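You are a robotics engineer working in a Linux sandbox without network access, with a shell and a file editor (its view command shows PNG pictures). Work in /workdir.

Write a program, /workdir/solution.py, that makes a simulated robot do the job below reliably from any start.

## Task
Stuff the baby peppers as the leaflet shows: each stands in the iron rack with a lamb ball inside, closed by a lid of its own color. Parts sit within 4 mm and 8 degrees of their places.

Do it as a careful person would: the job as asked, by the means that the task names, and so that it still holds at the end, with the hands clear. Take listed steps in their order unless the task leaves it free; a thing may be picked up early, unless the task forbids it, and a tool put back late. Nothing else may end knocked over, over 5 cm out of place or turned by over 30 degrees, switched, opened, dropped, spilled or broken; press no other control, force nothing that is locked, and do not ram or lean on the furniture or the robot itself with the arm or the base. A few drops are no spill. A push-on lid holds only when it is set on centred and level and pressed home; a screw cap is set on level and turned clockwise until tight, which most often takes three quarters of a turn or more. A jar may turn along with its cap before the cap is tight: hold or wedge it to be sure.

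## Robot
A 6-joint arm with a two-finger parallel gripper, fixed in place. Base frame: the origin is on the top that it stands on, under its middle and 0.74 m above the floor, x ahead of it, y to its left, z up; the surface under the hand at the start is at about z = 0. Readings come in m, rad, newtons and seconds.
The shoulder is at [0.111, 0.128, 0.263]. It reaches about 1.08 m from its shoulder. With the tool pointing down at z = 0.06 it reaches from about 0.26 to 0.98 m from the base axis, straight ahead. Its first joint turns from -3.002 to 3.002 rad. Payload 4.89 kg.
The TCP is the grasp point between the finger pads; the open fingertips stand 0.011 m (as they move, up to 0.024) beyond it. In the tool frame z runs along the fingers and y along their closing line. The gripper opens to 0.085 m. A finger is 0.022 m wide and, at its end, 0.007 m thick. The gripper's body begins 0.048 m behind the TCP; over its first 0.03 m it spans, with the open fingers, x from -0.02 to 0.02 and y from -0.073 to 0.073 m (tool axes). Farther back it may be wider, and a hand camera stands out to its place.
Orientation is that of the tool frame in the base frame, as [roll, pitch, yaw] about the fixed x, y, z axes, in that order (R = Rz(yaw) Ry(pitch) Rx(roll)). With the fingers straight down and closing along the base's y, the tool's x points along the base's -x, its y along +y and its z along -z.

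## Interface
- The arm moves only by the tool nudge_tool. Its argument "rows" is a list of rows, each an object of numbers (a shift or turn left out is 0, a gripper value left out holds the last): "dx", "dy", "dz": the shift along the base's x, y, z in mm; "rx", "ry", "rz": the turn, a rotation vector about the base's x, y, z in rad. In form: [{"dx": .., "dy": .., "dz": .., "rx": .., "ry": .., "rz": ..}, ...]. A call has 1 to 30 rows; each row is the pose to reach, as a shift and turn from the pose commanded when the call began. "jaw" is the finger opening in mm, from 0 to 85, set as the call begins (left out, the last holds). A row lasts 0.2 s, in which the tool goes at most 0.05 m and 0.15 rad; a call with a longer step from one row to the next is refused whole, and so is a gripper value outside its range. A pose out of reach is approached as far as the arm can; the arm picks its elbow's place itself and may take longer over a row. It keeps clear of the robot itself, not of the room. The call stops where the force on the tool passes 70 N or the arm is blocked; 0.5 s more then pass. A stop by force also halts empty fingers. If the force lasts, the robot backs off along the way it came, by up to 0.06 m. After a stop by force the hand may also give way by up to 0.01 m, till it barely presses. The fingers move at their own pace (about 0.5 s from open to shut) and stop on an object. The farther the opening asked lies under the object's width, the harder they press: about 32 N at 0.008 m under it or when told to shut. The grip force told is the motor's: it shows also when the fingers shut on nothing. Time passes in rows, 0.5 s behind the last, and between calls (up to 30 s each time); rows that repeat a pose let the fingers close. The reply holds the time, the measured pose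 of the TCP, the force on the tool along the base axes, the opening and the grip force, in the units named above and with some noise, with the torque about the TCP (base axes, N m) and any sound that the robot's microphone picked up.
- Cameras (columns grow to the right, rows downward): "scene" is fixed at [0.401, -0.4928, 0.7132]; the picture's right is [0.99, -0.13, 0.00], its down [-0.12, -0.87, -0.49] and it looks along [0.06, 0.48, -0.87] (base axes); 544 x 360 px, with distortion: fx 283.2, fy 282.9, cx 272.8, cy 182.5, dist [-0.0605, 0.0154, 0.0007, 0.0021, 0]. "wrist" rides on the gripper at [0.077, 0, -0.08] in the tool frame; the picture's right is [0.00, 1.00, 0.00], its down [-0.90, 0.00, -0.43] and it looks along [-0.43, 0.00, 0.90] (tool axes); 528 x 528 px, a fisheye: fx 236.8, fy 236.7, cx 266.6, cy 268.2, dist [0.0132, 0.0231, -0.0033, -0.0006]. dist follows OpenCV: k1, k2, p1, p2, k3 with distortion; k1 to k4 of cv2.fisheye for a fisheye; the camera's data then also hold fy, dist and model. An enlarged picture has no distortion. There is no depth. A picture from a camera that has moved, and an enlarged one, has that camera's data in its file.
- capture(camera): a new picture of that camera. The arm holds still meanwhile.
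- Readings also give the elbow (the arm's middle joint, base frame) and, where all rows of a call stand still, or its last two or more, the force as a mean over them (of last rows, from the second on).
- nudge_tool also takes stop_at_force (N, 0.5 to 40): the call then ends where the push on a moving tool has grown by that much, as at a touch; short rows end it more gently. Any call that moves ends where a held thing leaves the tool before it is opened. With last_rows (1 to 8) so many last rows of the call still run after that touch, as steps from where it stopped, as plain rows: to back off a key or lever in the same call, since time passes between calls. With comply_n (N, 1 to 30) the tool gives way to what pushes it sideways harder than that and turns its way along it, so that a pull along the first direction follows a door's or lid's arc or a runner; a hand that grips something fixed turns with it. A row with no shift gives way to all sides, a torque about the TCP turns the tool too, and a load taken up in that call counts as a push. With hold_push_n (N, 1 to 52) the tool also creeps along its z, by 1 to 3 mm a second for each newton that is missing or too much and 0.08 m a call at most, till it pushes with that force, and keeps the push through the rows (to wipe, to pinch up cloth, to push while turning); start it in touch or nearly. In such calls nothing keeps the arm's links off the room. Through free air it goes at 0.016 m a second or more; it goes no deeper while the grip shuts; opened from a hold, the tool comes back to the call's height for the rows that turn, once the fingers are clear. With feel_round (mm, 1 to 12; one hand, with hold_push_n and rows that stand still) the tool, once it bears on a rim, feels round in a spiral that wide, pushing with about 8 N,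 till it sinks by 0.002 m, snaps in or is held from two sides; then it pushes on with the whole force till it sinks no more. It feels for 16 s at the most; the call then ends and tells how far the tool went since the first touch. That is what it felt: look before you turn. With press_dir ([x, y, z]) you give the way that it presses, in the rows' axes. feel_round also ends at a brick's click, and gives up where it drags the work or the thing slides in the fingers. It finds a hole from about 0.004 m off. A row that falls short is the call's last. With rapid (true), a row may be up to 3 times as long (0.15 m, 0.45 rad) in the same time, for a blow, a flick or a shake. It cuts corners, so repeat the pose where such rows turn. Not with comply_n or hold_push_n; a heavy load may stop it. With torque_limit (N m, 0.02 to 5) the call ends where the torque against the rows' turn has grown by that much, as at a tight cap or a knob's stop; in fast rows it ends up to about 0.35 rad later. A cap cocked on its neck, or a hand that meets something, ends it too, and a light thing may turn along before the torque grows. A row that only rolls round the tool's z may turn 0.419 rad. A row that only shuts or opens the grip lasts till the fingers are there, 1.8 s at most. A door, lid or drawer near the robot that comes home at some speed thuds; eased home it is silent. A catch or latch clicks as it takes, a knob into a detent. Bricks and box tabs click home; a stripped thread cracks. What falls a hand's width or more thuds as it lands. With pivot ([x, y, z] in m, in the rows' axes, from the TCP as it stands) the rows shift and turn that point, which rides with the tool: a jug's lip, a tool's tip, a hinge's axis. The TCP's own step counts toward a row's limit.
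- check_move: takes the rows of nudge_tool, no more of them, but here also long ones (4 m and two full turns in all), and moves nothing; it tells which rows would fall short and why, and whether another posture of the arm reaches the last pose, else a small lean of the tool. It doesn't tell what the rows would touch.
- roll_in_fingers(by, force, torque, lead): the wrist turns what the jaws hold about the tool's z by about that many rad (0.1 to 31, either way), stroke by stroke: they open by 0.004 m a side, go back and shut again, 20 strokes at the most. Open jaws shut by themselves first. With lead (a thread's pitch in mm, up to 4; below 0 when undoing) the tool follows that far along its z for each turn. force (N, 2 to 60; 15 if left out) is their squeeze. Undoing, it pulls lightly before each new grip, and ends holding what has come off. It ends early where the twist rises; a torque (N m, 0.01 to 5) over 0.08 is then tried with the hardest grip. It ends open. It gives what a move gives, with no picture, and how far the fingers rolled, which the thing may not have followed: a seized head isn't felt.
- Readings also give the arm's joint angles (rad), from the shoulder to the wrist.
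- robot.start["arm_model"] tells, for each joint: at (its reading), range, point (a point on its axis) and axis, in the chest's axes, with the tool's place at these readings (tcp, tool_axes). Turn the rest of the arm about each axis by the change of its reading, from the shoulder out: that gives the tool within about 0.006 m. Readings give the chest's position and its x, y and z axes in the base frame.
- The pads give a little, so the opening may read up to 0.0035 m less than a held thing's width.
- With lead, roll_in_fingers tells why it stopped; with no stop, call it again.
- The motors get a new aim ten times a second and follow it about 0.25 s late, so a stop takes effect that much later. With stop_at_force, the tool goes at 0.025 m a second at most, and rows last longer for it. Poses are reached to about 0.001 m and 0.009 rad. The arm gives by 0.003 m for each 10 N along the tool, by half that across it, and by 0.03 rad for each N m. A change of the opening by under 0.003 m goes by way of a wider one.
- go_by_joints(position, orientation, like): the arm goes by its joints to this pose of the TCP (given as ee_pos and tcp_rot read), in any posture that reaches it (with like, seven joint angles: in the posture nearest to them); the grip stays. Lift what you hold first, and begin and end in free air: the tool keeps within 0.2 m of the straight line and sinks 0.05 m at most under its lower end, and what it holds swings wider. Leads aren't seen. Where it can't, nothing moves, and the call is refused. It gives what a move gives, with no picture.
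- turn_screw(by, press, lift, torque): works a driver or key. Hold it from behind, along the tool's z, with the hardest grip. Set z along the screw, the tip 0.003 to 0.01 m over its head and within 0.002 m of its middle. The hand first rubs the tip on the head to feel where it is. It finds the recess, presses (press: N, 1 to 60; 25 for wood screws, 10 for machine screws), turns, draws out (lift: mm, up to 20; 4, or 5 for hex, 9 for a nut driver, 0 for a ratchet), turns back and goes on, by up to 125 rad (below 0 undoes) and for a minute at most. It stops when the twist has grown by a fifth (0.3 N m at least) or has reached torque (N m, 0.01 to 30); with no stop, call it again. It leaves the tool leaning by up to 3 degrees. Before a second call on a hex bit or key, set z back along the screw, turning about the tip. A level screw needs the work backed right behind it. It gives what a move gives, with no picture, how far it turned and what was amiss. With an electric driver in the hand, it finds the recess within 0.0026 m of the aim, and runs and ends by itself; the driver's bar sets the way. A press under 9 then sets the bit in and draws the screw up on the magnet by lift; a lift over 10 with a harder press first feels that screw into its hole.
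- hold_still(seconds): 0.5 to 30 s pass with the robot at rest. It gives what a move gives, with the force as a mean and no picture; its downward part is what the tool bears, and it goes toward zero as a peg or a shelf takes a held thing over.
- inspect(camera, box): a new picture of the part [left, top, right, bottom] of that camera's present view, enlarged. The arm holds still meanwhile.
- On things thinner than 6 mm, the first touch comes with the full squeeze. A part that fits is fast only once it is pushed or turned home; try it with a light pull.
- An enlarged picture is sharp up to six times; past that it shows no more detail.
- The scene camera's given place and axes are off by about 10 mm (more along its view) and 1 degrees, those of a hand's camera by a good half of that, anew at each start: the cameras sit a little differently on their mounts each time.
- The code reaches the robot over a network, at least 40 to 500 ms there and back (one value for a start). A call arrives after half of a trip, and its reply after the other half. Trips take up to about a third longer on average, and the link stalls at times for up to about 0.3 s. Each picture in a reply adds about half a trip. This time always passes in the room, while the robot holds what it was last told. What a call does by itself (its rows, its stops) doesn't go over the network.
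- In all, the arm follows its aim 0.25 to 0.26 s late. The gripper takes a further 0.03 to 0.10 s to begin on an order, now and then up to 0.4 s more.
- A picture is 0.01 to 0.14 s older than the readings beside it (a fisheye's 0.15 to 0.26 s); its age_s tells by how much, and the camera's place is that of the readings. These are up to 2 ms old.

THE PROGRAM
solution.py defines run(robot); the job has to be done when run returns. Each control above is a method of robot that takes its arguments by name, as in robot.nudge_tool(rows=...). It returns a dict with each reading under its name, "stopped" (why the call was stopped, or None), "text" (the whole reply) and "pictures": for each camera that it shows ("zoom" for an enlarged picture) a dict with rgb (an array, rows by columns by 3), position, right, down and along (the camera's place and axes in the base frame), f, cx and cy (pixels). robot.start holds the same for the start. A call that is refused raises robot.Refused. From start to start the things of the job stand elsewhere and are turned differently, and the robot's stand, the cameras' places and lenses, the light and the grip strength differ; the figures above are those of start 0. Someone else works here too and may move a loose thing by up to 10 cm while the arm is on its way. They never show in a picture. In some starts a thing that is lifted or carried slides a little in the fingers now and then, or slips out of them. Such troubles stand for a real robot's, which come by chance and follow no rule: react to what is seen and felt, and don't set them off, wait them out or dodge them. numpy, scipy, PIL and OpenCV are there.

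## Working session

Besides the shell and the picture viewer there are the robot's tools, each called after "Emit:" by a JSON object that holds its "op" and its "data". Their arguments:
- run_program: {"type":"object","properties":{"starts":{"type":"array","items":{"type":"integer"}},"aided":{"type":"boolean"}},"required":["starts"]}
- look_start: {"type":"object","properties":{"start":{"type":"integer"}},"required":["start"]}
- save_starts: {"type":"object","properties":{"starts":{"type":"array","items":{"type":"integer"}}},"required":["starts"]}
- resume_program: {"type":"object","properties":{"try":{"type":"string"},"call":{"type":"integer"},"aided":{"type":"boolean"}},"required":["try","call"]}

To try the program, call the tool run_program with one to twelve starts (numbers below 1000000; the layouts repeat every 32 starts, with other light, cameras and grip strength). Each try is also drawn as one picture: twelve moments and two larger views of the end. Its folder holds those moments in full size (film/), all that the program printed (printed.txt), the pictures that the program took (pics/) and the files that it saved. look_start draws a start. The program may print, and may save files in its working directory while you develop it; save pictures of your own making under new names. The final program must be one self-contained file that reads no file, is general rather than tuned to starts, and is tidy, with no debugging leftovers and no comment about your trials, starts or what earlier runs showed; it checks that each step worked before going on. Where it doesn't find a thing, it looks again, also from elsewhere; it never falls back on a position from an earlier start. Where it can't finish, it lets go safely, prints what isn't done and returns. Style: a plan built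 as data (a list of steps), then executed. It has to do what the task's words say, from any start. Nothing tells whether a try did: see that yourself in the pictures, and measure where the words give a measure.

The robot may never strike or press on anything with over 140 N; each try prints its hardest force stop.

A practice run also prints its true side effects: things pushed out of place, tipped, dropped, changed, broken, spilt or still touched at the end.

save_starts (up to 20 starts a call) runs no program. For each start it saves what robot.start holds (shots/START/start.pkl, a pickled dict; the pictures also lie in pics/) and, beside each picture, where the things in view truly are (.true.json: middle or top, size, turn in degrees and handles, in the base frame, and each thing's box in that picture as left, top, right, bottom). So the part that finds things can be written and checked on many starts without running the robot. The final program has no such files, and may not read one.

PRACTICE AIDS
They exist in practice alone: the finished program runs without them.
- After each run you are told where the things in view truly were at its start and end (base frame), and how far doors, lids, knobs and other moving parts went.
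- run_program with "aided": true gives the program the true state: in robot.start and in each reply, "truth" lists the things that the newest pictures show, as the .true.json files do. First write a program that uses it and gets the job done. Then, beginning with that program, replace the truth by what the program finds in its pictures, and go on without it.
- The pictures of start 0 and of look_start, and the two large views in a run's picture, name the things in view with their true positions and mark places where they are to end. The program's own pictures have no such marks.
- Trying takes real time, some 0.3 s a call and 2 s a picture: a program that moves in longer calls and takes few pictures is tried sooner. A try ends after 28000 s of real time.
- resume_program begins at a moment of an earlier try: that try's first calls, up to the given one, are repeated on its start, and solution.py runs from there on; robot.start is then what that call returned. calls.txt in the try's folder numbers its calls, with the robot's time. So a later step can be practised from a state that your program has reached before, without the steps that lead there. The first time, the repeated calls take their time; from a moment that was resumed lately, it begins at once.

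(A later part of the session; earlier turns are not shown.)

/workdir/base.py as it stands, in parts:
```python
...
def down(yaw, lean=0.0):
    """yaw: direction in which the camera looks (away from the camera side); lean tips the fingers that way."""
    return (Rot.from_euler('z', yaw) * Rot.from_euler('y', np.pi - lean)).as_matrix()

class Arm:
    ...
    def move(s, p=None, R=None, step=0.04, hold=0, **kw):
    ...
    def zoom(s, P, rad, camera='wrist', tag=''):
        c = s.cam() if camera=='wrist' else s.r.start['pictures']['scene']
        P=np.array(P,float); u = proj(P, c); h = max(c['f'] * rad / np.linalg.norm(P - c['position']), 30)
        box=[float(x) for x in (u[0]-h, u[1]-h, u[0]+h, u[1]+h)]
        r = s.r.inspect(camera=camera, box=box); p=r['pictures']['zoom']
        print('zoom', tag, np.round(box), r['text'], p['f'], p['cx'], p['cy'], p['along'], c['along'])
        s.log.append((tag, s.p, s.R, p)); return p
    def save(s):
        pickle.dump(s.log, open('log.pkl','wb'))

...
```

View /workdir/v/a.png

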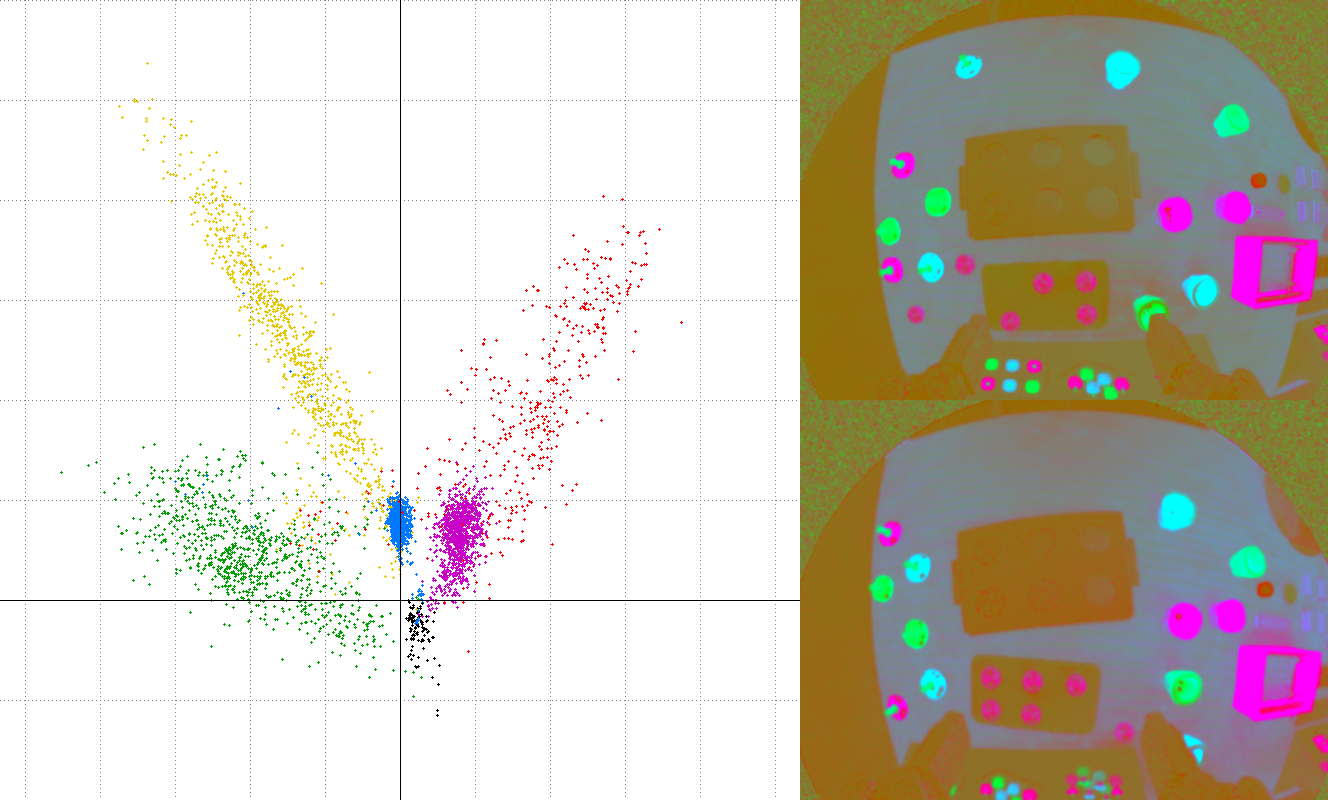

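```bash
mkdir -p /workdir/src; cd /workdir; cat > src/a_head.py <<'E'
"""Lamb stuffed peppers: six peppers go into the iron rack, then a ball into each, then a lid on each.

Everything is found with the hand's camera, whose mount is first calibrated on the rack's holes.
Lengths are in metres and angles in radians, in the robot's base frame unless said otherwise.
"""
import itertools
from dataclasses import dataclass, field

import cv2
import numpy as np
from scipy.optimize import least_squares
from scipy.spatial.transform import Rotation

# The leaflet's view from above, back row first. It reads the same after half a turn.
LEAFLET = (("green", "yellow", "red"),
           ("red", "yellow", "green"))

HOLE_PITCH, HOLE_RADIUS = 0.075, 0.0235
RACK_TOP, RACK_FLOOR, RACK_HALF = 0.032, 0.006, (0.135, 0.084)
HOLES = np.array([[(column - 1) * HOLE_PITCH, (0.5 - row) * HOLE_PITCH, RACK_TOP]
                  for row in range(2) for column in range(3)])
HOLE_COLOURS = [colour for row in LEAFLET for colour in row]
PEPPER_HEIGHT, PLUG_DEPTH, BALL_RADIUS = 0.052, 0.006, 0.0163

UP = np.array([0.0, 0.0, 1.0])
QUARTER = np.pi / 2


class Trouble(Exception):
    """A step did not work out."""


# ---------------------------------------------------------------- geometry

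def unit(vectors):
    return vectors / (np.linalg.norm(vectors, axis=-1, keepdims=True) + 1e-12)


def heading(angle):
    return np.stack([np.cos(angle), np.sin(angle), np.zeros_like(angle)], -1)


def bearing(vector):
    return np.arctan2(vector[..., 1], vector[..., 0])


def wrap(angle, period=2 * np.pi):
    return (angle + period / 2) % period - period / 2


def turn(rotation_vector):
    return Rotation.from_rotvec(rotation_vector).as_matrix()


def flat_distance(a, b):
    return np.linalg.norm(np.subtract(a, b)[..., :2], axis=-1)


@dataclass
class Pose:
    pos: np.ndarray
    rot: np.ndarray = field(default_factory=lambda: np.eye(3))

    def place(self, points):
        return points @ self.rot.T + self.pos

    def local(self, points):
        return (points - self.pos) @ self.rot

    def __matmul__(self, other):
        return Pose(self.place(other.pos), self.rot @ other.rot)

    def inverse(self):
        return Pose(-self.pos @ self.rot, self.rot.T)

    def shifted(self, shift):
        return Pose(self.pos + shift, self.rot)

    @property
    def yaw(self):
        return bearing(self.rot[:, 0])

    @property
    def tilt(self):
        return np.arccos(np.clip(self.rot[2, 2], -1, 1))


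def tool_rotation(yaw, lean=0.0):
    """Fingers down, the camera looking towards yaw; a positive lean points the fingers that way too."""
    return turn(yaw * UP) @ turn([0, np.pi - lean, 0])


def tip_reach(gap):
    """How far the fingertips stand beyond the TCP at this opening."""
    link = 0.057
    return 0.024 - link + np.sqrt(link ** 2 - (gap / 2 - 0.005) ** 2)

E
cat > src/b_view.py <<'E'

# ---------------------------------------------------------------- pictures

def camera_pose(picture):
    axes = np.array([picture[name] for name in ("right", "down", "along")], float).T
    return Pose(np.array(picture["position"], float), Rotation.from_matrix(axes).as_matrix())


def to_pixels(points, lens):
    """Pixels of points given in the camera's axes."""
    x, y, z = np.moveaxis(points, -1, 0)
    if lens.get("model") == "fisheye":
        radius = np.hypot(x, y) + 1e-12
        angle = np.arctan2(radius, z)
        bent = angle * (1 + sum(k * np.minimum(angle, 1.6) ** (2 * n + 2) for n, k in enumerate(lens["dist"])))
        x, y = x * bent / radius, y * bent / radius
    else:
        x, y = x / np.maximum(z, 1e-3), y / np.maximum(z, 1e-3)
        if "dist" in lens:
            square = np.minimum(x * x + y * y, 3.0)
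            scale = 1 + lens["dist"][0] * square + lens["dist"][1] * square ** 2
            x, y = x * scale, y * scale
    return np.stack([lens["f"] * x + lens["cx"], lens.get("fy", lens["f"]) * y + lens["cy"]], -1)


def ramp(value, low, high):
    return np.clip((value - low) / (high - low), 0, 1)


class View:
    """One picture, with the poses of the camera and of the hand when it was taken."""

    def __init__(self, picture, mount_error=None, tool=None, gap=0.085, wood=(0.0, 0.4)):
        self.lens, self.tool, self.gap, self.wood = picture, tool, gap, wood
        self.given = camera_pose(picture)
        self.camera = self.given @ mount_error if mount_error else self.given
        self.rgb = cv2.GaussianBlur(picture["rgb"].astype(np.float32), (0, 0), 0.6)

    def pixels(self, points):
        return to_pixels(self.camera.local(points), self.lens)

    def logs(self, points):
        """Logarithms of red, green and blue where these points appear."""
        pixels = self.pixels(points).astype(np.float32)
        grid = pixels.reshape(-1, pixels.shape[-2], 2)
        colours = cv2.remap(self.rgb, grid, None, cv2.INTER_LINEAR, borderMode=cv2.BORDER_REPLICATE)
        return np.log(colours + 8).reshape(points.shape)

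    def chroma(self, points):
        """Tint (green to magenta) and warmth (blue to red) against the wood; greys have no tint either."""
        red, green, blue = np.moveaxis(self.logs(points), -1, 0)
        warmth = red - blue - self.wood[1]
        return red + blue - 2 * green - self.wood[0] + 0.2 * warmth, warmth

    def likeness(self, points, colour):
        """From 0 to 1: how much these points appear in that colour."""
        tint, warmth = self.chroma(points)
        if colour == "lamb":
            return ramp(tint, 0.08, 0.26) * ramp(tint + 0.3 * warmth, 1.1, 0.8)
        if colour == "red":
            return ramp(tint, 0.2, 0.6)
        yellowness = ramp(warmth + 0.75 * tint, -0.1, 0.1)
        return ramp(tint, -0.08, -0.36) * (yellowness if colour == "yellow" else 1 - yellowness)

    def shows(self, points, margin=0.002):
        """Which points lie in the picture, and not behind the hand."""
        pixels = self.pixels(points)
        height, width = self.rgb.shape[:2]
        shown = np.all((pixels > 1) & (pixels < [width - 2, height - 2]), -1)
        if self.lens.get("model") == "fisheye":
            shown &= np.linalg.norm(pixels - [width / 2, height / 2], axis=-1) < width * 0.52
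        if self.tool is None:
            return shown
        eye, target = self.tool.local(self.camera.pos), self.tool.local(points)
        tip, half = tip_reach(self.gap) + margin, self.gap / 2
        for face in (0.011, 0.0, -0.011):
            share = (eye[0] - face) / np.maximum(eye[0] - target[..., 0], 1e-6)
            y = np.abs(eye[1] + share * (target[..., 1] - eye[1]))
            z = eye[2] + share * (target[..., 2] - eye[2])
            outer = half + 0.012 + margin + np.maximum(tip - 0.02 - z, 0) * 1.5
            shown &= ~((share < 1) & (((z < tip) & (y > half - margin) & (y < outer)) | (z < -0.035)))
        return shown


def ground_grid(centre, half, step, height):
    """Points of a level square, as an image whose columns run along x and whose rows run along y."""
    ticks = np.arange(-half, half + step / 2, step)
    x, y = np.meshgrid(centre[0] + ticks, centre[1] + ticks)
    return np.dstack([x, y, np.full_like(x, height)])


def strongest_edges(strength, offsets):
    """Offset and strength of the highest peak in each row."""
    rows = np.arange(len(strength))
    best = strength[:, 1:-1].argmax(1) + 1
    before, peak, after = (strength[rows, best + shift] for shift in (-1, 0, 1))
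    between = np.clip(0.5 * (after - before) / (2 * peak - before - after + 1e-9), -0.5, 0.5)
    return offsets[best] + between * (offsets[1] - offsets[0]), peak * (peak >= np.maximum(before, after))

E
cat > src/c_rack.py <<'E'

# ---------------------------------------------------------------- the rack

def search_rack(view, filled=()):
    """The best match of the rack's hole pattern in a view, and its score from 0 to 1."""
    step = 0.0025
    grid = ground_grid(view.camera.pos, min(0.45, 1.4 * view.camera.pos[2]), step, RACK_TOP)
    shown = view.shows(grid)
    grey = cv2.GaussianBlur(view.logs(grid).mean(-1), (0, 0), 0.7)
    slope = cv2.Sobel(grey, cv2.CV_32F, 1, 0) + 1j * cv2.Sobel(grey, cv2.CV_32F, 0, 1)
    direction = shown * slope ** 2 / (np.abs(slope) ** 2 + 0.1 ** 2)
    spokes = ground_grid((0, 0), 12 * step, step, 0)
    ring = np.maximum(1 - np.abs(flat_distance(spokes, 0) - HOLE_RADIUS) / step, 0)
    kernel = ring / ring.sum() * np.exp(2j * bearing(spokes))
    circles = cv2.filter2D(direction.real, -1, kernel.real) + cv2.filter2D(direction.imag, -1, kernel.imag)
    evidence = [circles] * len(HOLES)
    for hole in filled:
        rims = view.likeness(grid + (RACK_FLOOR + PEPPER_HEIGHT - RACK_TOP) * UP, HOLE_COLOURS[hole]) * shown
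        evidence[hole] = cv2.filter2D(rims, -1, ring / ring.sum())
    best = (-1.0, None)
    for yaw in np.radians(np.arange(0, 360 if filled else 180, 1.5)):
        shifts = np.round(HOLES @ turn(yaw * UP).T / step).astype(int)
        score = sum(np.roll(image, (-dy, -dx), (0, 1)) for image, (dx, dy, _) in zip(evidence, shifts)) / len(HOLES)
        cell = np.unravel_index(score.argmax(), score.shape)
        if score[cell] > best[0]:
            best = (score[cell], Pose(grid[cell] * [1, 1, 0], turn(yaw * UP)))
    return best[1], best[0]


def hole_edges(view, rack, holes, span):
    """Points on the holes' upper edges, with their holes' numbers. A hole's far wall blurs its edge there."""
    number, angle = (a.ravel() for a in np.meshgrid(holes, np.linspace(0, 2 * np.pi, 60, endpoint=False)))
    outward = heading(angle)
    points = rack.place(HOLES[number]) + HOLE_RADIUS * outward
    offsets = np.linspace(-span, span, 25)
    logs = view.logs(points[:, None] + offsets[:, None] * outward[:, None]).mean(-1)
    offset, strength = strongest_edges(np.abs(np.gradient(logs, offsets, axis=1)), offsets)
    near_side = np.sum(unit(view.camera.pos - points) * outward, -1) > -0.05
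    usable = near_side & view.shows(points, 0.004)
    good = usable & (strength > 25)
    return (points + offset[:, None] * outward)[good], number[good], usable.sum()


def refine_rack(view, rack, holes):
    """Fits the rack to the edges of these holes. Gives its pose and the share of the edges that agree."""
    share = 0.0
    for span in (0.005, 0.002, 0.0015):
        points, number, sought = hole_edges(view, rack, holes, span)
        if len(points) < 12:
            return rack, 0.0

        def moved(change, rack=rack):
            return Pose(rack.pos + [change[0], change[1], 0], turn(change[2] * UP) @ rack.rot)

        def misfit(change):
            radial = flat_distance(points, moved(change).place(HOLES[number])) - HOLE_RADIUS
            return np.append(radial, 0.02 * change[2])

        solution = least_squares(misfit, np.zeros(3), loss="cauchy", f_scale=span / 5, x_scale=(1, 1, 10))
        rack, share = moved(solution.x), np.sum(np.abs(solution.fun[:-1]) < 0.0006) / sought
    return rack, share


def calibrate(views):
    """The error of the camera's mount and the rack's pose, from views of the empty rack from several sides."""
    sightings, rack = [], None
    for view in views:
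        found, score = search_rack(view)
        if score < 0.35:
            continue
        rack = rack or found
        found = Pose(found.pos, turn((rack.yaw + wrap(found.yaw - rack.yaw, np.pi)) * UP))
        found, _ = refine_rack(view, found, range(len(HOLES)))
        points, number, _ = hole_edges(view, found, range(len(HOLES)), 0.003)
        sightings.append((view, view.camera.local(points), number))
    if len(sightings) < 3:
        raise Trouble("the rack shows in too few pictures")

    def unpack(x):
        return Pose(x[:3], turn(x[3:6])), Pose(rack.pos + [x[6], x[7], 0], turn(x[8] * UP) @ rack.rot)

    def misfit(x):
        mount_error, pose = unpack(x)
        radial = []
        for view, rays, number in sightings:
            camera = view.given @ mount_error
            rays = rays @ camera.rot.T
            points = camera.pos + rays * ((RACK_TOP - camera.pos[2]) / rays[:, 2:])
            radial.append(flat_distance(points, pose.place(HOLES[number])) - HOLE_RADIUS)
        return np.concatenate(radial)

    x = np.zeros(9)
    for scale in (0.002, 0.0002):
        x = least_squares(misfit, x, loss="cauchy", f_scale=scale, x_scale="jac").x
    return *unpack(x), np.median(np.abs(misfit(x)))

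E
cat > build.sh <<'E'
cat /workdir/src/[a-y]_*.py > /workdir/lib.py
E
sh build.sh
cat > t5.py <<'E'
from lib import *
import glob,pickle,time
np.set_printoptions(precision=2,suppress=True,linewidth=150)
for x in sorted(glob.glob('runs/009_start*/log.pkl')):
    L=pickle.load(open(x,'rb')); T=L[-1][1]; rk=[t for t in T if 'rack' in t['name']][0]
    mk=lambda tag:[View(c,None,Pose(p,R)) for t,p,R,c in L if t==tag]
    t0=time.time()
    sc=[search_rack(v) for v in mk('first')+mk('survey')]
    print(x[9:16],np.array([s for p,s in sc]),np.array([flat_distance(p.pos,rk['centre'])*1000 for p,s in sc]).round())
    for tags in (('calib',),('calib','survey')):
        m,r,res=calibrate(sum((mk(t) for t in tags),[]))
        print('    ',m.pos*1000,np.degrees(Rotation.from_matrix(m.rot).as_rotvec()),(r.pos-rk['centre'])[:2]*1000,'%.2f %.3f'%(np.degrees(wrap(r.yaw-np.radians(rk['yaw']),np.pi)),res*1000))
E
time python3 t5.py
```

```text
start32 [0.97 0.78 0.96 0.97 0.97] [ 5.  4. 10.  9.  8.]
     [ 5.15 -4.58  1.5 ] [ 0.6   0.01 -0.79] [-0.07  0.14] 0.84 0.213
     [ 4.75 -4.33  1.4 ] [0.67 0.   0.23] [-0.2  0.2] -0.15 0.557
start33 [0.98 0.8  0.94 0.97 0.92] [2. 4. 6. 6. 5.]
     [-0.73  0.84 -2.62] [ 1.04 -0.04 -0.24] [ 0.02 -0.24] 0.57 0.252
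     [-1.35  1.04 -2.75] [1.12 0.09 0.22] [-0.03 -0.35] 0.15 0.536
start34 [0.98 0.75 0.95 0.98 0.96] [7. 5. 7. 7. 4.]
     [2.44 2.26 1.51] [ 0.44  0.38 -0.36] [ 0.67 -0.01] 0.48 0.217
     [1.29 1.46 1.18] [0.18 0.62 0.34] [ 0.53 -0.16] -0.16 0.483
start35 [0.98 0.8  0.92 0.98 0.98] [1. 3. 7. 5. 5.]
     [ 1.01 -0.03 -1.5 ] [ 0.93  0.05 -1.25] [ 0.26 -0.19] 1.09 0.257
     [-0.57 -1.49 -1.89] [ 0.46  0.35 -0.03] [-0.02 -0.2 ] 0.01 0.571
start36 [0.98 0.79 0.92 0.98 0.97] [4. 4. 6. 3. 3.]
     [4.06 4.33 4.31] [ 0.47 -0.48  0.51] [0.14 0.84] 0.02 0.248
     [3.1  4.18 4.19] [ 0.45 -0.09  0.2 ] [0.12 0.74] 0.41 0.503
start37 [0.97 0.8  0.89 0.97 0.97] [8. 4. 9. 9. 7.]
     [ 2.49 -1.06  2.58] [ 1.2   0.   -0.44] [ 0.32 -0.84] 0.41 0.281
     [ 1.41 -1.74  2.42] [0.99 0.28 0.03] [ 0.15 -0.83] -0.01 0.550
start38 [0.97 0.77 0.75 0.86 0.87] [13.  9.  9. 12. 11.]
     [ 7.59  1.63 10.78] [-0.26 -0.6   1.08] [-0.06 -0.67] -0.63 0.228
     [5.78 0.5  9.32] [-0.63  0.21  0.17] [ 0.01 -0.84] 0.46 0.552
start39 [0.91 0.73 0.6  0.8  0.83] [7. 5. 8. 7. 8.]
     [-2.36  5.1  11.59] [ 0.97 -0.29 -0.33] [-0.08  0.03] -0.11 0.218
     [-2.97  4.   10.98] [ 0.56 -0.06 -0.45] [-0.18 -0.05] 0.05 0.511
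start40 [0.97 0.74 0.9  0.94 0.9 ] [7. 8. 7. 6. 5.]
     [4.66 1.86 7.31] [ 0.49  0.31 -0.6 ] [-0.15 -0.48] 0.61 0.198
     [4.24 2.6  7.09] [0.72 0.33 0.11] [-0.31 -0.4 ] -0.07 0.434
start41 [0.98 0.76 0.91 0.97 0.94] [6. 9. 4. 2. 2.]
     [-0.82  5.02 -0.28] [ 0.53  0.08 -0.48] [ 0.45 -0.72] 0.32 0.261
     [-1.57  4.59 -0.42] [ 0.4   0.25 -0.04] [ 0.38 -0.8 ] -0.05 0.560
start42 [0.98 0.85 0.96 0.93 0.91] [3. 8. 4. 1. 2.]
     [1.53 0.41 1.19] [ 0.54 -0.37 -0.28] [-0.16 -0.29] 0.71 0.210
     [ 0.58 -0.06  0.98] [ 0.41 -0.23  0.76] [-0.35 -0.24] -0.26 0.509
start43 [0.97 0.76 0.87 0.94 0.85] [11.  8.  9.  8.  6.]
     [ 1.5  -1.55  6.33] [ 0.32  1.02 -0.7 ] [ 0.54 -0.43] 0.62 0.242
     [ 1.77 -2.08  5.58] [ 0.14  0.85 -0.1 ] [ 0.38 -0.73] 0.01 0.508
real	0m20.946s
user	0m22.224s
sys	0m0.951s
```

```bash
cd /workdir; cat > t6.py <<'E'
from lib import *
import lib
import glob,pickle,time
np.set_printoptions(precision=2,suppress=True,linewidth=170)
for x in sorted(glob.glob('runs/009_start*/log.pkl'))[:7]:
    L=pickle.load(open(x,'rb')); T=L[-1][1]; rk=[t for t in T if 'rack' in t['name']][0]
    mk=lambda tag:[View(c,None,Pose(p,R)) for t,p,R,c in L if t==tag]
    m,rack,res=calibrate(mk('calib'))
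    for tags in (('calib',),('calib','survey'),('calib','calibzoom')):
        V=sum((mk(t) for t in tags),[]); S=[]
        for v in V:
            v.camera=v.given@m
            f,_=refine_rack(v,rack,range(6)); p,n,_=hole_edges(v,f,range(6),0.003); S.append((v,v.camera.local(p),n))
        def mis(x,split=False):
            me=Pose(x[:3],turn(x[3:6])); pose=Pose(rack.pos+[x[6],x[7],0],turn(x[8]*UP)@rack.rot); o=[]
            for v,r,n in S:
                c=v.given@me; r=r@c.rot.T; P=c.pos+r*((RACK_TOP-c.pos[2])/r[:,2:])
                o.append(flat_distance(P,pose.place(HOLES[n]*[x[10]/75+1,x[11]/75+1,1]))-HOLE_RADIUS-x[9])
            return o if split else np.concatenate(o)
        X=np.zeros(12)
        for s in (.002,.0002): X=least_squares(mis,X,loss='cauchy',f_scale=s,x_scale='jac').x
        print(x[9:16],X[:3]*1000,np.degrees(X[3:6]),(rack.pos[:2]+X[6:8]-rk['centre'][:2])*1000,'yaw %.2f'%np.degrees(wrap(rack.yaw+X[8]-np.radians(rk['yaw']),np.pi)),'dr %.2f'%(X[9]*1000),X[10:],np.array([np.median(abs(o))*1000 for o in mis(X,1)]))
E
time python3 t6.py
```

```text
start32 [ 5.15 -8.03  8.52] [-0.19  0.01 -1.31] [0.03 0.42] yaw 1.34 dr -0.85 [-3.13 -3.11] [0.16 0.2  0.2  0.3 ]
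start32 [ 5.47 -5.11 -3.38] [ 0.26 -0.18  0.16] [-0.22  0.26] yaw -0.14 dr 1.00 [2.59 2.75] [0.38 0.63 0.17 0.23 0.57 0.41 0.51 0.36]
start32 [ 5.75 -6.93  5.43] [ 0.1  -0.24 -1.06] [-0.01  0.31] yaw 1.07 dr -0.23 [-1.5  -1.44] [0.2  0.22 0.2  0.3  0.16 0.09]
start33 [-0.18 -0.4   0.36] [ 0.83 -0.21 -0.05] [-0.19 -0.14] yaw 0.38 dr -0.01 [-1.01 -1.11] [0.16 0.17 0.22 0.22]
start33 [-0.73  0.37 -7.31] [ 0.68 -0.09  0.09] [-0.03 -0.3 ] yaw 0.24 dr 1.23 [2.68 2.53] [0.24 0.44 0.24 0.24 0.44 0.35 0.44 0.39]
start33 [ 0.02 -0.04 -0.42] [ 0.94 -0.3  -0.21] [-0.14 -0.22] yaw 0.53 dr 0.20 [-0.53 -0.58] [0.21 0.18 0.22 0.23 0.12 0.08]
start34 [2.89 1.33 2.49] [ 0.21  0.26 -0.56] [0.66 0.03] yaw 0.65 dr 0.12 [-0.19 -0.27] [0.21 0.24 0.18 0.17]
start34 [ 1.45  1.76 -3.17] [0.03 0.57 0.2 ] [ 0.62 -0.35] yaw -0.04 dr 0.96 [2.49 2.46] [0.2  0.53 0.18 0.18 0.44 0.38 0.54 0.32]
start34 [3.01 1.32 1.63] [ 0.18  0.13 -0.38] [ 0.65 -0.1 ] yaw 0.46 dr 0.33 [0.22 0.2 ] [0.22 0.29 0.17 0.24 0.2  0.1 ]
start35 [ 1.71 -2.11  4.41] [ 0.61 -0.13 -1.56] [ 0.39 -0.04] yaw 1.39 dr -0.71 [-2.67 -2.73] [0.27 0.19 0.24 0.23]
start35 [ 0.21 -2.16 -7.22] [-0.03  0.11 -0.  ] [-0.05 -0.16] yaw -0.06 dr 1.05 [2.74 2.69] [0.21 0.77 0.21 0.47 0.6  0.38 0.43 0.36]
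start35 [ 1.7  -2.47  2.13] [ 0.4  -0.28 -0.99] [ 0.26 -0.1 ] yaw 0.81 dr -0.25 [-1.44 -1.42] [0.19 0.3  0.25 0.24 0.23 0.1 ]
start36 [4.05 3.3  7.38] [ 0.32 -0.5   0.65] [0.07 0.87] yaw -0.14 dr -0.58 [-1.53 -1.62] [0.18 0.19 0.28 0.3 ]
start36 [ 3.34  4.71 -0.62] [ 0.3  -0.18  0.22] [0.22 0.55] yaw 0.35 dr 0.70 [2.48 2.25] [0.24 0.46 0.27 0.28 0.62 0.58 0.64 0.43]
start36 [4.33 2.72 7.56] [ 0.16 -0.58  0.23] [0.14 0.82] yaw 0.30 dr -0.50 [-1.49 -1.53] [0.23 0.19 0.32 0.32 0.18 0.1 ]
start37 [ 2.78 -3.42  7.55] [ 0.7  -0.1  -0.51] [ 0.45 -0.65] yaw 0.48 dr -0.46 [-2.11 -2.1 ] [0.17 0.19 0.28 0.28]
start37 [ 2.05 -2.09 -2.69] [0.61 0.07 0.03] [ 0.04 -0.95] yaw -0.07 dr 1.03 [2.67 2.66] [0.2  0.75 0.19 0.25 0.45 0.37 0.55 0.28]
start37 [ 2.85 -3.5   6.81] [ 0.67 -0.16 -0.55] [ 0.38 -0.72] yaw 0.51 dr -0.25 [-1.64 -1.62] [0.18 0.2  0.29 0.29 0.17 0.08]
start38 [ 7.07  0.48 14.16] [-0.43 -0.36  0.62] [ 0.11 -0.5 ] yaw -0.09 dr -0.55 [-1.6  -1.55] [0.21 0.16 0.28 0.24]
start38 [6.25 0.95 6.22] [-0.72  0.05  0.17] [ 0.2  -0.95] yaw 0.43 dr 0.68 [2.47 2.48] [0.33 0.48 0.48 0.19 0.58 0.48 0.46 0.41]
start38 [ 7.42  0.42 14.  ] [-0.44 -0.51  0.39] [ 0.14 -0.58] yaw 0.11 dr -0.45 [-1.42 -1.38] [0.22 0.19 0.33 0.25 0.19 0.09]
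real	0m5.971s
user	0m8.347s
sys	0m0.087s
```

```bash
cd /workdir; cat > t6.py <<'E'
from lib import *
import lib
import glob,pickle,time
np.set_printoptions(precision=2,suppress=True,linewidth=190)
def unproj(px,c,d):
    x=(px[:,0]-c['cx']-d[1])/(c['f']*(1+d[0])); y=(px[:,1]-c['cy']-d[2])/(c.get('fy',c['f'])*(1+d[0]))
    if 'dist' not in c: return np.c_[x,y,1+0*x]
    r=np.hypot(x,y); t=r.copy(); k=np.array(c['dist'])+[d[3],0,0,0]
    for i in range(10): t=r/(1+k[0]*t**2+k[1]*t**4+k[2]*t**6+k[3]*t**8)
    return np.c_[x/r*np.sin(t),y/r*np.sin(t),np.cos(t)]
for x in sorted(glob.glob('runs/009_start*/log.pkl'))[:5]:
    L=pickle.load(open(x,'rb')); T=L[-1][1]; rk=[t for t in T if 'rack' in t['name']][0]
    mk=lambda tag:[View(c,None,Pose(p,R)) for t,p,R,c in L if t==tag]
    m,rack,res=calibrate(mk('calib'))
    V=sum((mk(t) for t in ('calib','survey','calibzoom')),[]); S=[]
    print(x,V[0].lens['f'],V[0].lens['cx'],V[0].lens['cy'],V[0].lens['dist'])
    for v in V:
        v.camera=v.given@m
        f,_=refine_rack(v,rack,range(6)); p,n,_=hole_edges(v,f,range(6),0.003); S.append((v,v.pixels(p),n))
    for mode in (0,1):
        def mis(x,split=False):
            me=Pose(x[:3],turn(x[3:6])); pose=Pose(rack.pos+[x[6],x[7],0],turn(x[8]*UP)@rack.rot); o=[]
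            for k,(v,px,n) in enumerate(S):
                c=v.given@me; r=unproj(px,v.lens,x[11:15] if 'dist' in v.lens else np.zeros(4))@c.rot.T; P=c.pos+r*((RACK_TOP-c.pos[2])/r[:,2:])
                if mode: P=P+[x[15+2*k],x[16+2*k],0]
                o.append(flat_distance(P,pose.place(HOLES[n]))-HOLE_RADIUS-x[9]-x[10]*v.camera.pos[2]/v.lens['f'])
            return o if split else np.r_[np.concatenate(o),x[15:]*0.1]
        X=np.zeros(15+mode*2*len(S))
        for s in (.002,.0002): X=least_squares(mis,X,loss='cauchy',f_scale=s,x_scale='jac').x
        print('  ',X[:3]*1000,np.degrees(X[3:6]),(rack.pos[:2]+X[6:8]-rk['centre'][:2])*1000,'yaw %.2f'%np.degrees(wrap(rack.yaw+X[8]-np.radians(rk['yaw']),np.pi)),'dr %.2f %.2f'%(X[9]*1000,X[10]),X[11:15]*[100,1,1,100],np.array([np.median(abs(o))*1000 for o in mis(X,1)]))
        if mode: print('      ',X[15:]*1000)
E
time python3 t6.py
```

```text
runs/009_start32/log.pkl 236.8 266.6 268.2 [ 0.01  0.02 -0.   -0.  ]
   [ 5.11 -6.38  2.26] [ 0.14 -0.18 -0.04] [-0.24  0.32] yaw 0.08 dr -0.39 0.93 [-0.8  -0.55 -0.1   1.65] [0.31 0.38 0.17 0.62 1.62 1.37 1.16 1.1  0.11 0.11]
   [ 5.44 -4.24  2.06] [ 0.56 -0.12 -0.4 ] [ 0.34 -0.06] yaw 0.46 dr 1.13 -1.19 [-0.08  0.43 -1.07  3.14] [0.24 0.22 0.18 0.18 0.44 0.38 0.35 0.41 0.13 0.11]
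       [-0.09 -1.57 -1.76 -0.48 -0.42  1.16  1.28  0.94  2.71 -4.39  6.41  2.77 -2.2   3.68 -3.03 -3.42  0.49 -1.17  0.53  0.53]
runs/009_start33/log.pkl 236.8 266.6 268.2 [ 0.01  0.02 -0.   -0.  ]
   [-0.54 -0.64 -1.41] [ 0.74 -0.22  0.18] [-0.19 -0.35] yaw 0.17 dr -0.28 0.94 [-0.55 -0.4  -0.2   1.06] [0.23 0.24 0.19 0.55 1.9  1.44 0.98 0.83 0.11 0.1 ]
   [-0.06  1.31 -1.57] [ 1.04 -0.3   0.18] [-0.09 -0.02] yaw 0.16 dr 1.10 -0.95 [-0.25 -0.54  0.17  3.58] [0.23 0.24 0.28 0.16 0.31 0.34 0.34 0.37 0.1  0.09]
       [ 0.79  0.43  0.45 -0.77 -0.25 -0.38 -0.69  0.2   4.84  5.23 -2.4   4.29 -2.23 -1.52  2.29 -0.83  0.93  0.16 -0.86  0.54]
runs/009_start34/log.pkl 236.8 266.6 268.2 [ 0.01  0.02 -0.   -0.  ]
   [1.7  0.58 2.15] [-0.02  0.39  0.06] [ 0.49 -0.12] yaw 0.07 dr -0.15 0.59 [-0.32 -0.73 -0.09  0.18] [0.22 0.28 0.13 0.4  1.8  1.49 1.15 1.12 0.12 0.1 ]
   [1.85 3.35 2.45] [0.42 0.29 0.41] [ 0.86 -0.2 ] yaw -0.29 dr 1.15 -1.14 [-0.13 -0.29 -0.96  2.99] [0.22 0.18 0.21 0.14 0.52 0.38 0.4  0.41 0.14 0.09]
       [ 1.35 -2.14 -1.53 -1.93 -2.04  0.38 -0.3   1.75  4.1   0.84 -0.26  6.82 -4.53  0.24  1.   -4.02  0.94 -1.39 -0.03  1.18]
runs/009_start35/log.pkl 236.8 266.6 268.2 [ 0.01  0.02 -0.   -0.  ]
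   [-0.06 -3.43 -0.91] [0.03 0.06 0.02] [ 0.01 -0.07] yaw -0.11 dr -0.41 0.98 [-1.03 -0.82 -0.47  2.87] [0.25 0.39 0.24 0.61 2.03 1.32 0.89 0.93 0.12 0.12]
   [ 0.99 -1.47 -1.47] [ 0.36 -0.32  0.71] [ 0.19 -0.2 ] yaw -0.87 dr 1.01 -1.06 [-0.26 -0.28 -0.35  3.36] [0.21 0.28 0.25 0.17 0.47 0.37 0.33 0.4  0.13 0.1 ]
       [ 0.21 -0.85 -1.48  0.09 -0.29  0.3   0.55  0.66  7.26 -1.35  3.84  4.59 -2.62  1.95 -0.52 -2.31  0.2  -0.73  0.48  0.63]
runs/009_start36/log.pkl 236.8 266.6 268.2 [ 0.01  0.02 -0.   -0.  ]
   [3.37 3.54 4.51] [ 0.28 -0.27  0.1 ] [0.19 0.74] yaw 0.48 dr 0.24 -0.30 [-0.43 -0.47 -0.28  0.05] [0.24 0.32 0.22 0.36 1.82 1.76 1.05 1.25 0.15 0.08]
   [3.89 6.05 4.34] [ 0.73 -0.7   1.18] [0.17 0.8 ] yaw -0.64 dr 0.93 -1.28 [-0.17 -0.65  0.22  3.24] [0.32 0.25 0.29 0.22 0.44 0.36 0.38 0.38 0.16 0.11]
       [ 0.89 -0.01 -0.01 -1.27 -0.65 -0.37 -0.55  0.57  1.94  8.   -4.27  4.14 -1.69 -1.8   2.5   0.1   0.83 -0.39 -0.62  0.93]
real	0m16.541s
user	0m29.974s
sys	0m0.109s
```

```bash
cd /workdir; python3 - <<'E'
s=open('t6.py').read()
s=s.replace("(RACK_TOP-c.pos[2])","(RACK_TOP+x[17]-c.pos[2])").replace("pose.place(HOLES[n])","pose.place(HOLES[n]*[1+x[15]/75,1+x[16]/75,1])").replace("                if mode: P=P+[x[15+2*k],x[16+2*k],0]\n","")
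s=s.replace("np.r_[np.concatenate(o),x[15:]*0.1]","np.r_[np.concatenate(o),x[11:15]*(1e-4 if mode else 10)]").replace("np.zeros(15+mode*2*len(S))","np.zeros(18)").replace("        if mode: print('      ',X[15:]*1000)","        print('      ',X[15:]*[1,1,1000])")
open('t6.py','w').write(s)
E
time python3 t6.py
```

```text
runs/009_start32/log.pkl 236.8 266.6 268.2 [ 0.01  0.02 -0.   -0.  ]
   [ 5.2  -6.   -2.42] [ 0.19 -0.11  0.12] [-0.19  0.27] yaw -0.06 dr 1.72 -0.77 [ 0.16 -0.   -0.    0.  ] [0.24 0.16 0.2  0.22 0.52 0.38 0.36 0.36 0.18 0.1 ]
       [ 2.97  2.99 -2.86]
   [ 5.4  -6.01 -2.15] [ 0.21 -0.21  0.1 ] [-0.18  0.33] yaw -0.05 dr 1.74 -0.82 [ 0.02 -0.38 -0.08  0.21] [0.27 0.16 0.19 0.17 0.46 0.36 0.34 0.32 0.12 0.08]
       [ 2.92  2.95 -2.88]
runs/009_start33/log.pkl 236.8 266.6 268.2 [ 0.01  0.02 -0.   -0.  ]
   [-0.92 -0.23 -6.83] [ 0.65 -0.07  0.12] [-0.02 -0.37] yaw 0.23 dr 1.68 -0.55 [ 0.19 -0.   -0.    0.  ] [0.16 0.17 0.15 0.2  0.42 0.29 0.31 0.44 0.18 0.12]
       [ 2.96  2.89 -2.43]
   [-0.77 -0.16 -6.39] [ 0.72 -0.15  0.09] [-0.07 -0.33] yaw 0.26 dr 1.75 -0.63 [-0.06 -0.35 -0.24  0.43] [0.15 0.16 0.13 0.18 0.4  0.28 0.33 0.42 0.1  0.08]
       [ 2.91  2.85 -2.41]
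runs/009_start34/log.pkl 236.8 266.6 268.2 [ 0.01  0.02 -0.   -0.  ]
   [ 1.09  1.28 -2.9 ] [-0.02  0.64  0.21] [ 0.61 -0.31] yaw -0.03 dr 1.79 -0.82 [ 0. -0. -0.  0.] [0.16 0.26 0.23 0.19 0.36 0.38 0.51 0.28 0.2  0.16]
       [ 2.84  2.84 -1.45]
   [ 1.4   1.23 -3.02] [-0.01  0.48  0.18] [ 0.57 -0.25] yaw -0.02 dr 1.67 -0.69 [ 0.27 -0.5  -0.04 -0.2 ] [0.18 0.23 0.15 0.2  0.37 0.39 0.49 0.28 0.12 0.08]
       [ 2.83  2.84 -1.74]
runs/009_start35/log.pkl 236.8 266.6 268.2 [ 0.01  0.02 -0.   -0.  ]
   [-0.   -3.62 -5.29] [-0.16  0.14 -0.03] [ 0.01 -0.18] yaw -0.05 dr 1.63 -0.70 [ 0. -0. -0.  0.] [0.15 0.26 0.17 0.18 0.56 0.38 0.32 0.38 0.27 0.29]
       [ 2.98  3.03 -3.51]
   [ 0.22 -3.45 -5.19] [-0.04 -0.01 -0.1 ] [ 0.07 -0.12] yaw -0.00 dr 1.68 -0.74 [-0.1  -0.6  -0.42  0.42] [0.18 0.2  0.14 0.21 0.49 0.38 0.34 0.38 0.14 0.09]
       [ 2.94  2.97 -3.51]
runs/009_start36/log.pkl 236.8 266.6 268.2 [ 0.01  0.02 -0.   -0.  ]
   [ 2.87  3.99 -0.18] [ 0.2  -0.07  0.27] [0.29 0.56] yaw 0.35 dr 1.59 -0.99 [ 0. -0. -0.  0.] [0.21 0.23 0.21 0.24 0.55 0.4  0.35 0.51 0.18 0.15]
       [ 2.82  2.8  -2.04]
   [ 3.21  4.1  -0.47] [ 0.24 -0.23  0.25] [0.21 0.58] yaw 0.34 dr 1.50 -0.88 [ 0.23 -0.48 -0.02 -0.07] [0.19 0.19 0.21 0.22 0.56 0.39 0.37 0.48 0.17 0.08]
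       [ 2.86  2.83 -2.29]
real	0m13.156s
user	0m23.152s
sys	0m0.088s
```

```bash
cd /workdir; sed -i 's/HOLE_PITCH, HOLE_RADIUS = 0.075, 0.0235/HOLE_PITCH, HOLE_RADIUS = 0.078, 0.025/; s/RACK_TOP, RACK_FLOOR, RACK_HALF = 0.032/RACK_TOP, RACK_FLOOR, RACK_HALF = 0.030/' src/a_head.py; sh build.sh; python3 - <<'E'
s=open('t6.py').read()
s=s.replace("x[11:15] if 'dist' in v.lens else np.zeros(4)","x[11:15]*([0,1,1,0] if 'dist' in v.lens else [0,1,1,0])").replace("[:5]","[:8]").replace("for mode in (0,1)","for mode in (1,)")
s+='''
import cv2
o=mis(X,1); v,px,n=S[-1]
c=v.given@Pose(X[:3],turn(X[3:6])); r=unproj(px,v.lens,X[11:15]*[0,1,1,0])@c.rot.T; P=c.pos+r*((RACK_TOP+X[17]-c.pos[2])/r[:,2:])
im=cv2.resize(v.lens['rgb'],None,fx=2,fy=2,interpolation=cv2.INTER_CUBIC)
for p,e in zip(px,o[-1]): cv2.circle(im,(int(p[0]*2+.5),int(p[1]*2+.5)),2,(255,0,0) if e>0.0002 else (0,255,255) if e<-0.0002 else (0,255,0),-1)
cv2.imwrite('v/a.png',im[...,::-1])
'''
open('t6.py','w').write(s)
E
time python3 t6.py | grep -v ^runs
```

```text
   [ 5.34 -6.   -2.13] [ 0.3  -0.38  0.04] [-0.18  0.34] yaw 0.01 dr 0.39 -0.94 [-0.   -1.13 -0.49 -0.  ] [0.25 0.16 0.23 0.19 0.38 0.38 0.34 0.33 0.15 0.09]
       [ 0.03  0.06 -0.92]
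   [-0.74 -0.26 -6.29] [ 0.82 -0.36  0.1 ] [-0.09 -0.34] yaw 0.21 dr 0.29 -0.67 [ 0.   -1.11 -0.75  0.  ] [0.16 0.17 0.16 0.18 0.4  0.29 0.33 0.38 0.12 0.1 ]
       [-0.1  -0.13 -0.39]
   [ 1.28  1.21 -2.68] [0.05 0.24 0.18] [ 0.52 -0.25] yaw -0.04 dr 0.26 -0.81 [ 0.   -1.61 -0.25 -0.  ] [0.17 0.24 0.15 0.2  0.33 0.41 0.4  0.34 0.11 0.09]
       [-0.25 -0.26  0.44]
   [ 0.15 -3.52 -5.42] [ 0.16 -0.3  -0.16] [ 0.02 -0.07] yaw 0.00 dr 0.26 -0.81 [-0.   -1.89 -1.3  -0.  ] [0.18 0.24 0.13 0.2  0.44 0.33 0.37 0.42 0.12 0.08]
       [ 0.    0.05 -1.35]
   [ 3.19  4.11 -0.12] [ 0.33 -0.47  0.22] [0.18 0.57] yaw 0.37 dr 0.14 -1.06 [ 0.   -1.45 -0.41  0.  ] [0.19 0.21 0.21 0.22 0.52 0.46 0.35 0.46 0.15 0.1 ]
       [-0.19 -0.2  -0.2 ]
   [ 1.96 -3.21 -1.11] [ 0.66 -0.17 -0.02] [ 0.11 -0.8 ] yaw -0.01 dr 0.31 -0.84 [-0.   -1.19 -0.64  0.  ] [0.18 0.23 0.14 0.18 0.4  0.38 0.43 0.39 0.1  0.09]
       [-0.05 -0.02 -0.74]
   [6.42 0.72 7.16] [-0.44 -0.36  0.14] [ 0.17 -0.82] yaw 0.40 dr 0.30 -1.19 [-0.   -1.69 -1.08  0.  ] [0.23 0.19 0.22 0.2  0.46 0.4  0.33 0.37 0.1  0.08]
       [-0.06 -0.01 -0.75]
   [-2.85  1.97  8.58] [-0.05 -0.51 -0.75] [-0.1   0.01] yaw 0.26 dr 0.42 -0.84 [-0.   -1.59 -0.21  0.  ] [0.17 0.15 0.15 0.2  0.39 0.38 0.33 0.32 0.1  0.05]
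       [ 0.01  0.04 -0.68]
real	0m11.020s
user	0m17.095s
sys	0m0.204s
```

View /workdir/v/a.png

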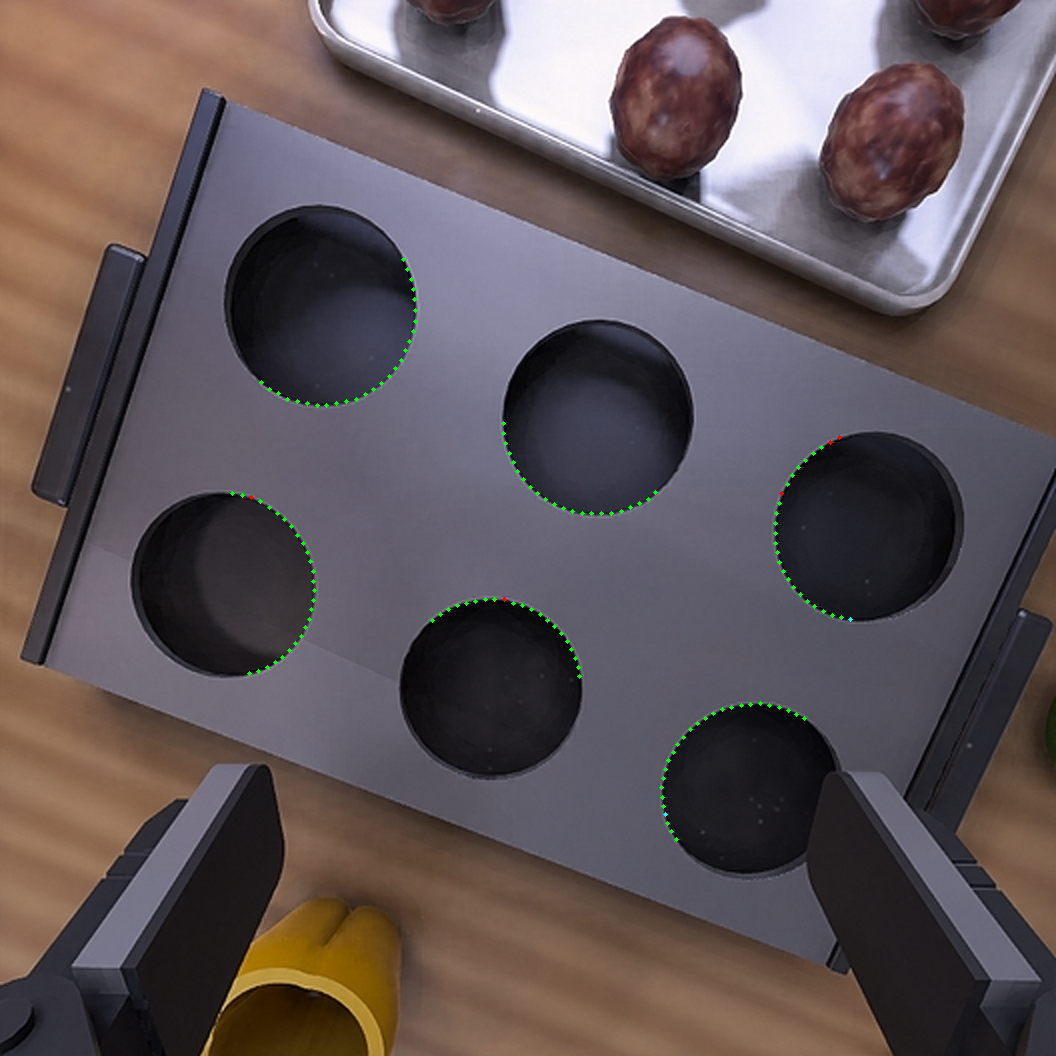

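```bash
cd /workdir; python3 - <<'E'
s=open('src/b_view.py').read()
s=s.replace('''lens["f"] * x + lens["cx"], lens.get("fy", lens["f"]) * y + lens["cy"]], -1)''','''lens["f"] * x + lens["cx"], lens.get("fy", lens["f"]) * y + lens["cy"]], -1) - 0.5''')
s=s.replace('''    def logs(self, points):
        """Logarithms of red, green and blue where these points appear."""
''','''    def colours(self, points):
        """Red, green and blue where these points appear, lifted a little to calm the noise in the dark."""
''').replace("return np.log(colours + 8).reshape(points.shape)","return colours.reshape(points.shape) + 8").replace("np.moveaxis(self.logs(points), -1, 0)","np.moveaxis(np.log(self.colours(points)), -1, 0)")
s=s.replace('''    def shows(self''','''    def contrast(self, lines, offsets):
        """The relative change of brightness per metre along lines of points."""
        grey = self.colours(lines).mean(-1)
        return np.gradient(grey, offsets, axis=1) / grey.mean(1, keepdims=True)

    def shows(self''')
open('src/b_view.py','w').write(s)
s=open('src/c_rack.py').read()
s=s.replace("view.logs(grid).mean(-1)","np.log(view.colours(grid)).mean(-1)")
s=s.replace('''    logs = view.logs(points[:, None] + offsets[:, None] * outward[:, None]).mean(-1)
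    offset, strength = strongest_edges(np.abs(np.gradient(logs, offsets, axis=1)), offsets)
''','''    lines = points[:, None] + offsets[:, None] * outward[:, None]
    offset, strength = strongest_edges(np.abs(view.contrast(lines, offsets)), offsets)
''')
open('src/c_rack.py','w').write(s)
E
sh build.sh
cat base.py > solution.py; cat >> solution.py <<'E'
def run(robot):
    a=Arm(robot); u=lambda t:np.array([np.cos(t),np.sin(t)])
    C=np.array([0.633,-0.293]); b=np.arctan2(C[1],C[0])
    def view(P,off,z,yaw,lean,rad,tag):
        R=down(yaw,np.radians(lean)); cam=R@np.array([0.077,0,-0.08])
        a.move(np.r_[P[:2]-off*u(yaw),z]-cam,R,hold=2); a.zoom(P,rad,tag=tag)
    for yaw,lean,z,back in ((1.6,-10,0.21,0.03),(0.5,-25,0.21,0),(-0.5,0,0.21,0.05),(-1.6,-20,0.21,0)):
        view(np.r_[C,0.03],back,z,b+yaw,lean,0.115,'calib')
    pep=np.array([0.371,-0.25,0.026]); lid=np.array([0.653,-0.54,0.02])
    y=np.radians(56)
    a.move([*pep[:2],0.2],down(y))
    view(pep,0,0.22,y,-25,0.04,'pep')
    y=np.radians(56+90)
    a.move([0.5,-0.33,0.2],down(y))
    view(pep,0.15,0.2,y,10,0.04,'pep')
    y=np.radians(56+45)
    a.move([0.39,-0.38,0.2],down(y,0.6))
    view(pep,0.25,0.06,y,60,0.04,'pep')
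    a.move([*a.p[:2],0.2]); a.move([*lid[:2],0.2],down(0))
    view(lid,0,0.2,0,-25,0.035,'lid')
    view(lid,0.12,0.16,0,0,0.035,'lid')
    a.move([0.55,-0.5,0.15],down(-0.0,0.6))
    view(lid,0.25,0.04,-0.05,62,0.035,'lid')
    a.move([*a.p[:2],0.2]); a.save(); print('\n'*2500)
E
```

```text
(no output)
```

Emit:
{"op": "run_program", "data": {"starts": [5]}}

```text
start 5: the program ran to its end; ended at 44 s after 27 calls; force stops 0; side effects: none; picture: runs/010_start5/film.png
truly, at the start (base frame, m): iron pepper rack middle [0.633, -0.293, 0.016], turned -45.0 degrees; red baby pepper middle [0.486, -0.176, 0.026], turned -79.0 degrees; lamb ball middle [0.682, -0.156, 0.02], turned 61.0 degrees; red pepper lid middle [0.933, -0.32, 0.02], turned -138.0 degrees; yellow baby pepper middle [0.635, 0.042, 0.026], turned -151.0 degrees; lamb ball middle [0.735, -0.192, 0.02], turned -175.0 degrees; yellow pepper lid middle [0.653, -0.54, 0.02], turned -177.0 degrees; green baby pepper middle [0.371, -0.25, 0.026], turned 56.0 degrees; lamb ball middle [0.78, -0.237, 0.02], turned -125.0 degrees; green pepper lid middle [0.783, -0.45, 0.02], turned -1.0 degrees; green baby pepper middle [0.534, -0.076, 0.026], turned -1.0 degrees; lamb ball middle [0.726, -0.11, 0.02], turned -75.0 degrees; green pepper lid middle [0.879, -0.399, 0.02], turned 149.0 degrees; yellow baby pepper middle [0.491, -0.399, 0.026], turned 158.0 degrees; lamb ball middle [0.771, -0.155, 0.02], turned -25.0 degrees; yellow pepper lid middle [0.862, -0.279, 0.02], turned -97.0 degrees
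truly, at the end (base frame, m): iron pepper rack middle [0.633, -0.293, 0.016], turned -45.0 degrees; red baby pepper middle [0.486, -0.176, 0.026], turned -79.0 degrees; lamb ball middle [0.682, -0.156, 0.02], turned 61.0 degrees; red pepper lid middle [0.933, -0.32, 0.02], turned -138.0 degrees; yellow baby pepper middle [0.635, 0.042, 0.026], turned -151.0 degrees; lamb ball middle [0.735, -0.192, 0.02], turned -175.0 degrees; yellow pepper lid middle [0.653, -0.54, 0.02], turned -177.0 degrees; green baby pepper middle [0.371, -0.25, 0.026], turned 56.0 degrees; lamb ball middle [0.78, -0.237, 0.02], turned -125.0 degrees; green pepper lid middle [0.783, -0.45, 0.02], turned -1.0 degrees; green baby pepper middle [0.534, -0.076, 0.026], turned -1.0 degrees; lamb ball middle [0.726, -0.11, 0.02], turned -75.0 degrees; green pepper lid middle [0.879, -0.399, 0.02], turned 149.0 degrees; yellow baby pepper middle [0.491, -0.399, 0.026], turned 158.0 degrees; lamb ball middle [0.771, -0.155, 0.02], turned -25.0 degrees; yellow pepper lid middle [0.862, -0.279, 0.02], turned -97.0 degrees
```

```bash
cd /workdir; cat > t7.py <<'E'
from lib import *
import pickle
np.set_printoptions(precision=2,suppress=True,linewidth=190)
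L=pickle.load(open('runs/010_start5/log.pkl','rb'))
mk=lambda tag,m=None:[View(c,m,Pose(p,R)) for t,p,R,c in L if t==tag]
m,rack,res=calibrate(mk('calib')); print(m.pos*1000,np.degrees(Rotation.from_matrix(m.rot).as_rotvec()),rack.pos*1000,np.degrees(rack.yaw),res*1000)
def cut(v,P,a,b):
    U,V=np.meshgrid(np.arange(-300,300)*1e-4,np.arange(300,-300,-1)*1e-4)
    im=(255*((v.colours(P+U[...,None]*a+V[...,None]*b)-8)/255).clip(0,1)**0.7).astype(np.uint8)
    for k in range(0,600,50): im[k,::3]=255; im[::3,k]=255
    return im
p=mk('pep',m); l=mk('lid',m); y=np.radians(56); z=np.radians(-177)
if __name__=='__main__':
  o=[cut(p[0],np.array([0.371,-0.25,0.052]),heading(y),heading(y+QUARTER)),cut(p[2],np.array([0.371,-0.25,0.025]),heading(y-np.pi/4),UP),
   cut(l[0],np.array([0.653,-0.54,0.007]),heading(z),heading(z+QUARTER)),cut(l[2],np.array([0.653,-0.54,0.025]),heading(-0.05-QUARTER),UP)]
  cv2.imwrite('v/a.png',np.vstack([np.hstack(o[:2]),np.hstack(o[2:])])[...,::-1])
  print(p[2].camera.pos,l[2].camera.pos)
E
python3 t7.py
```

```text
[-0.63  2.76 -2.84] [-0.11 -0.48  0.45] [ 632.57 -293.7     0.  ] 134.69743936367354 0.10704897704142888
[ 0.42 -0.5   0.06] [ 0.4  -0.53  0.04]
```

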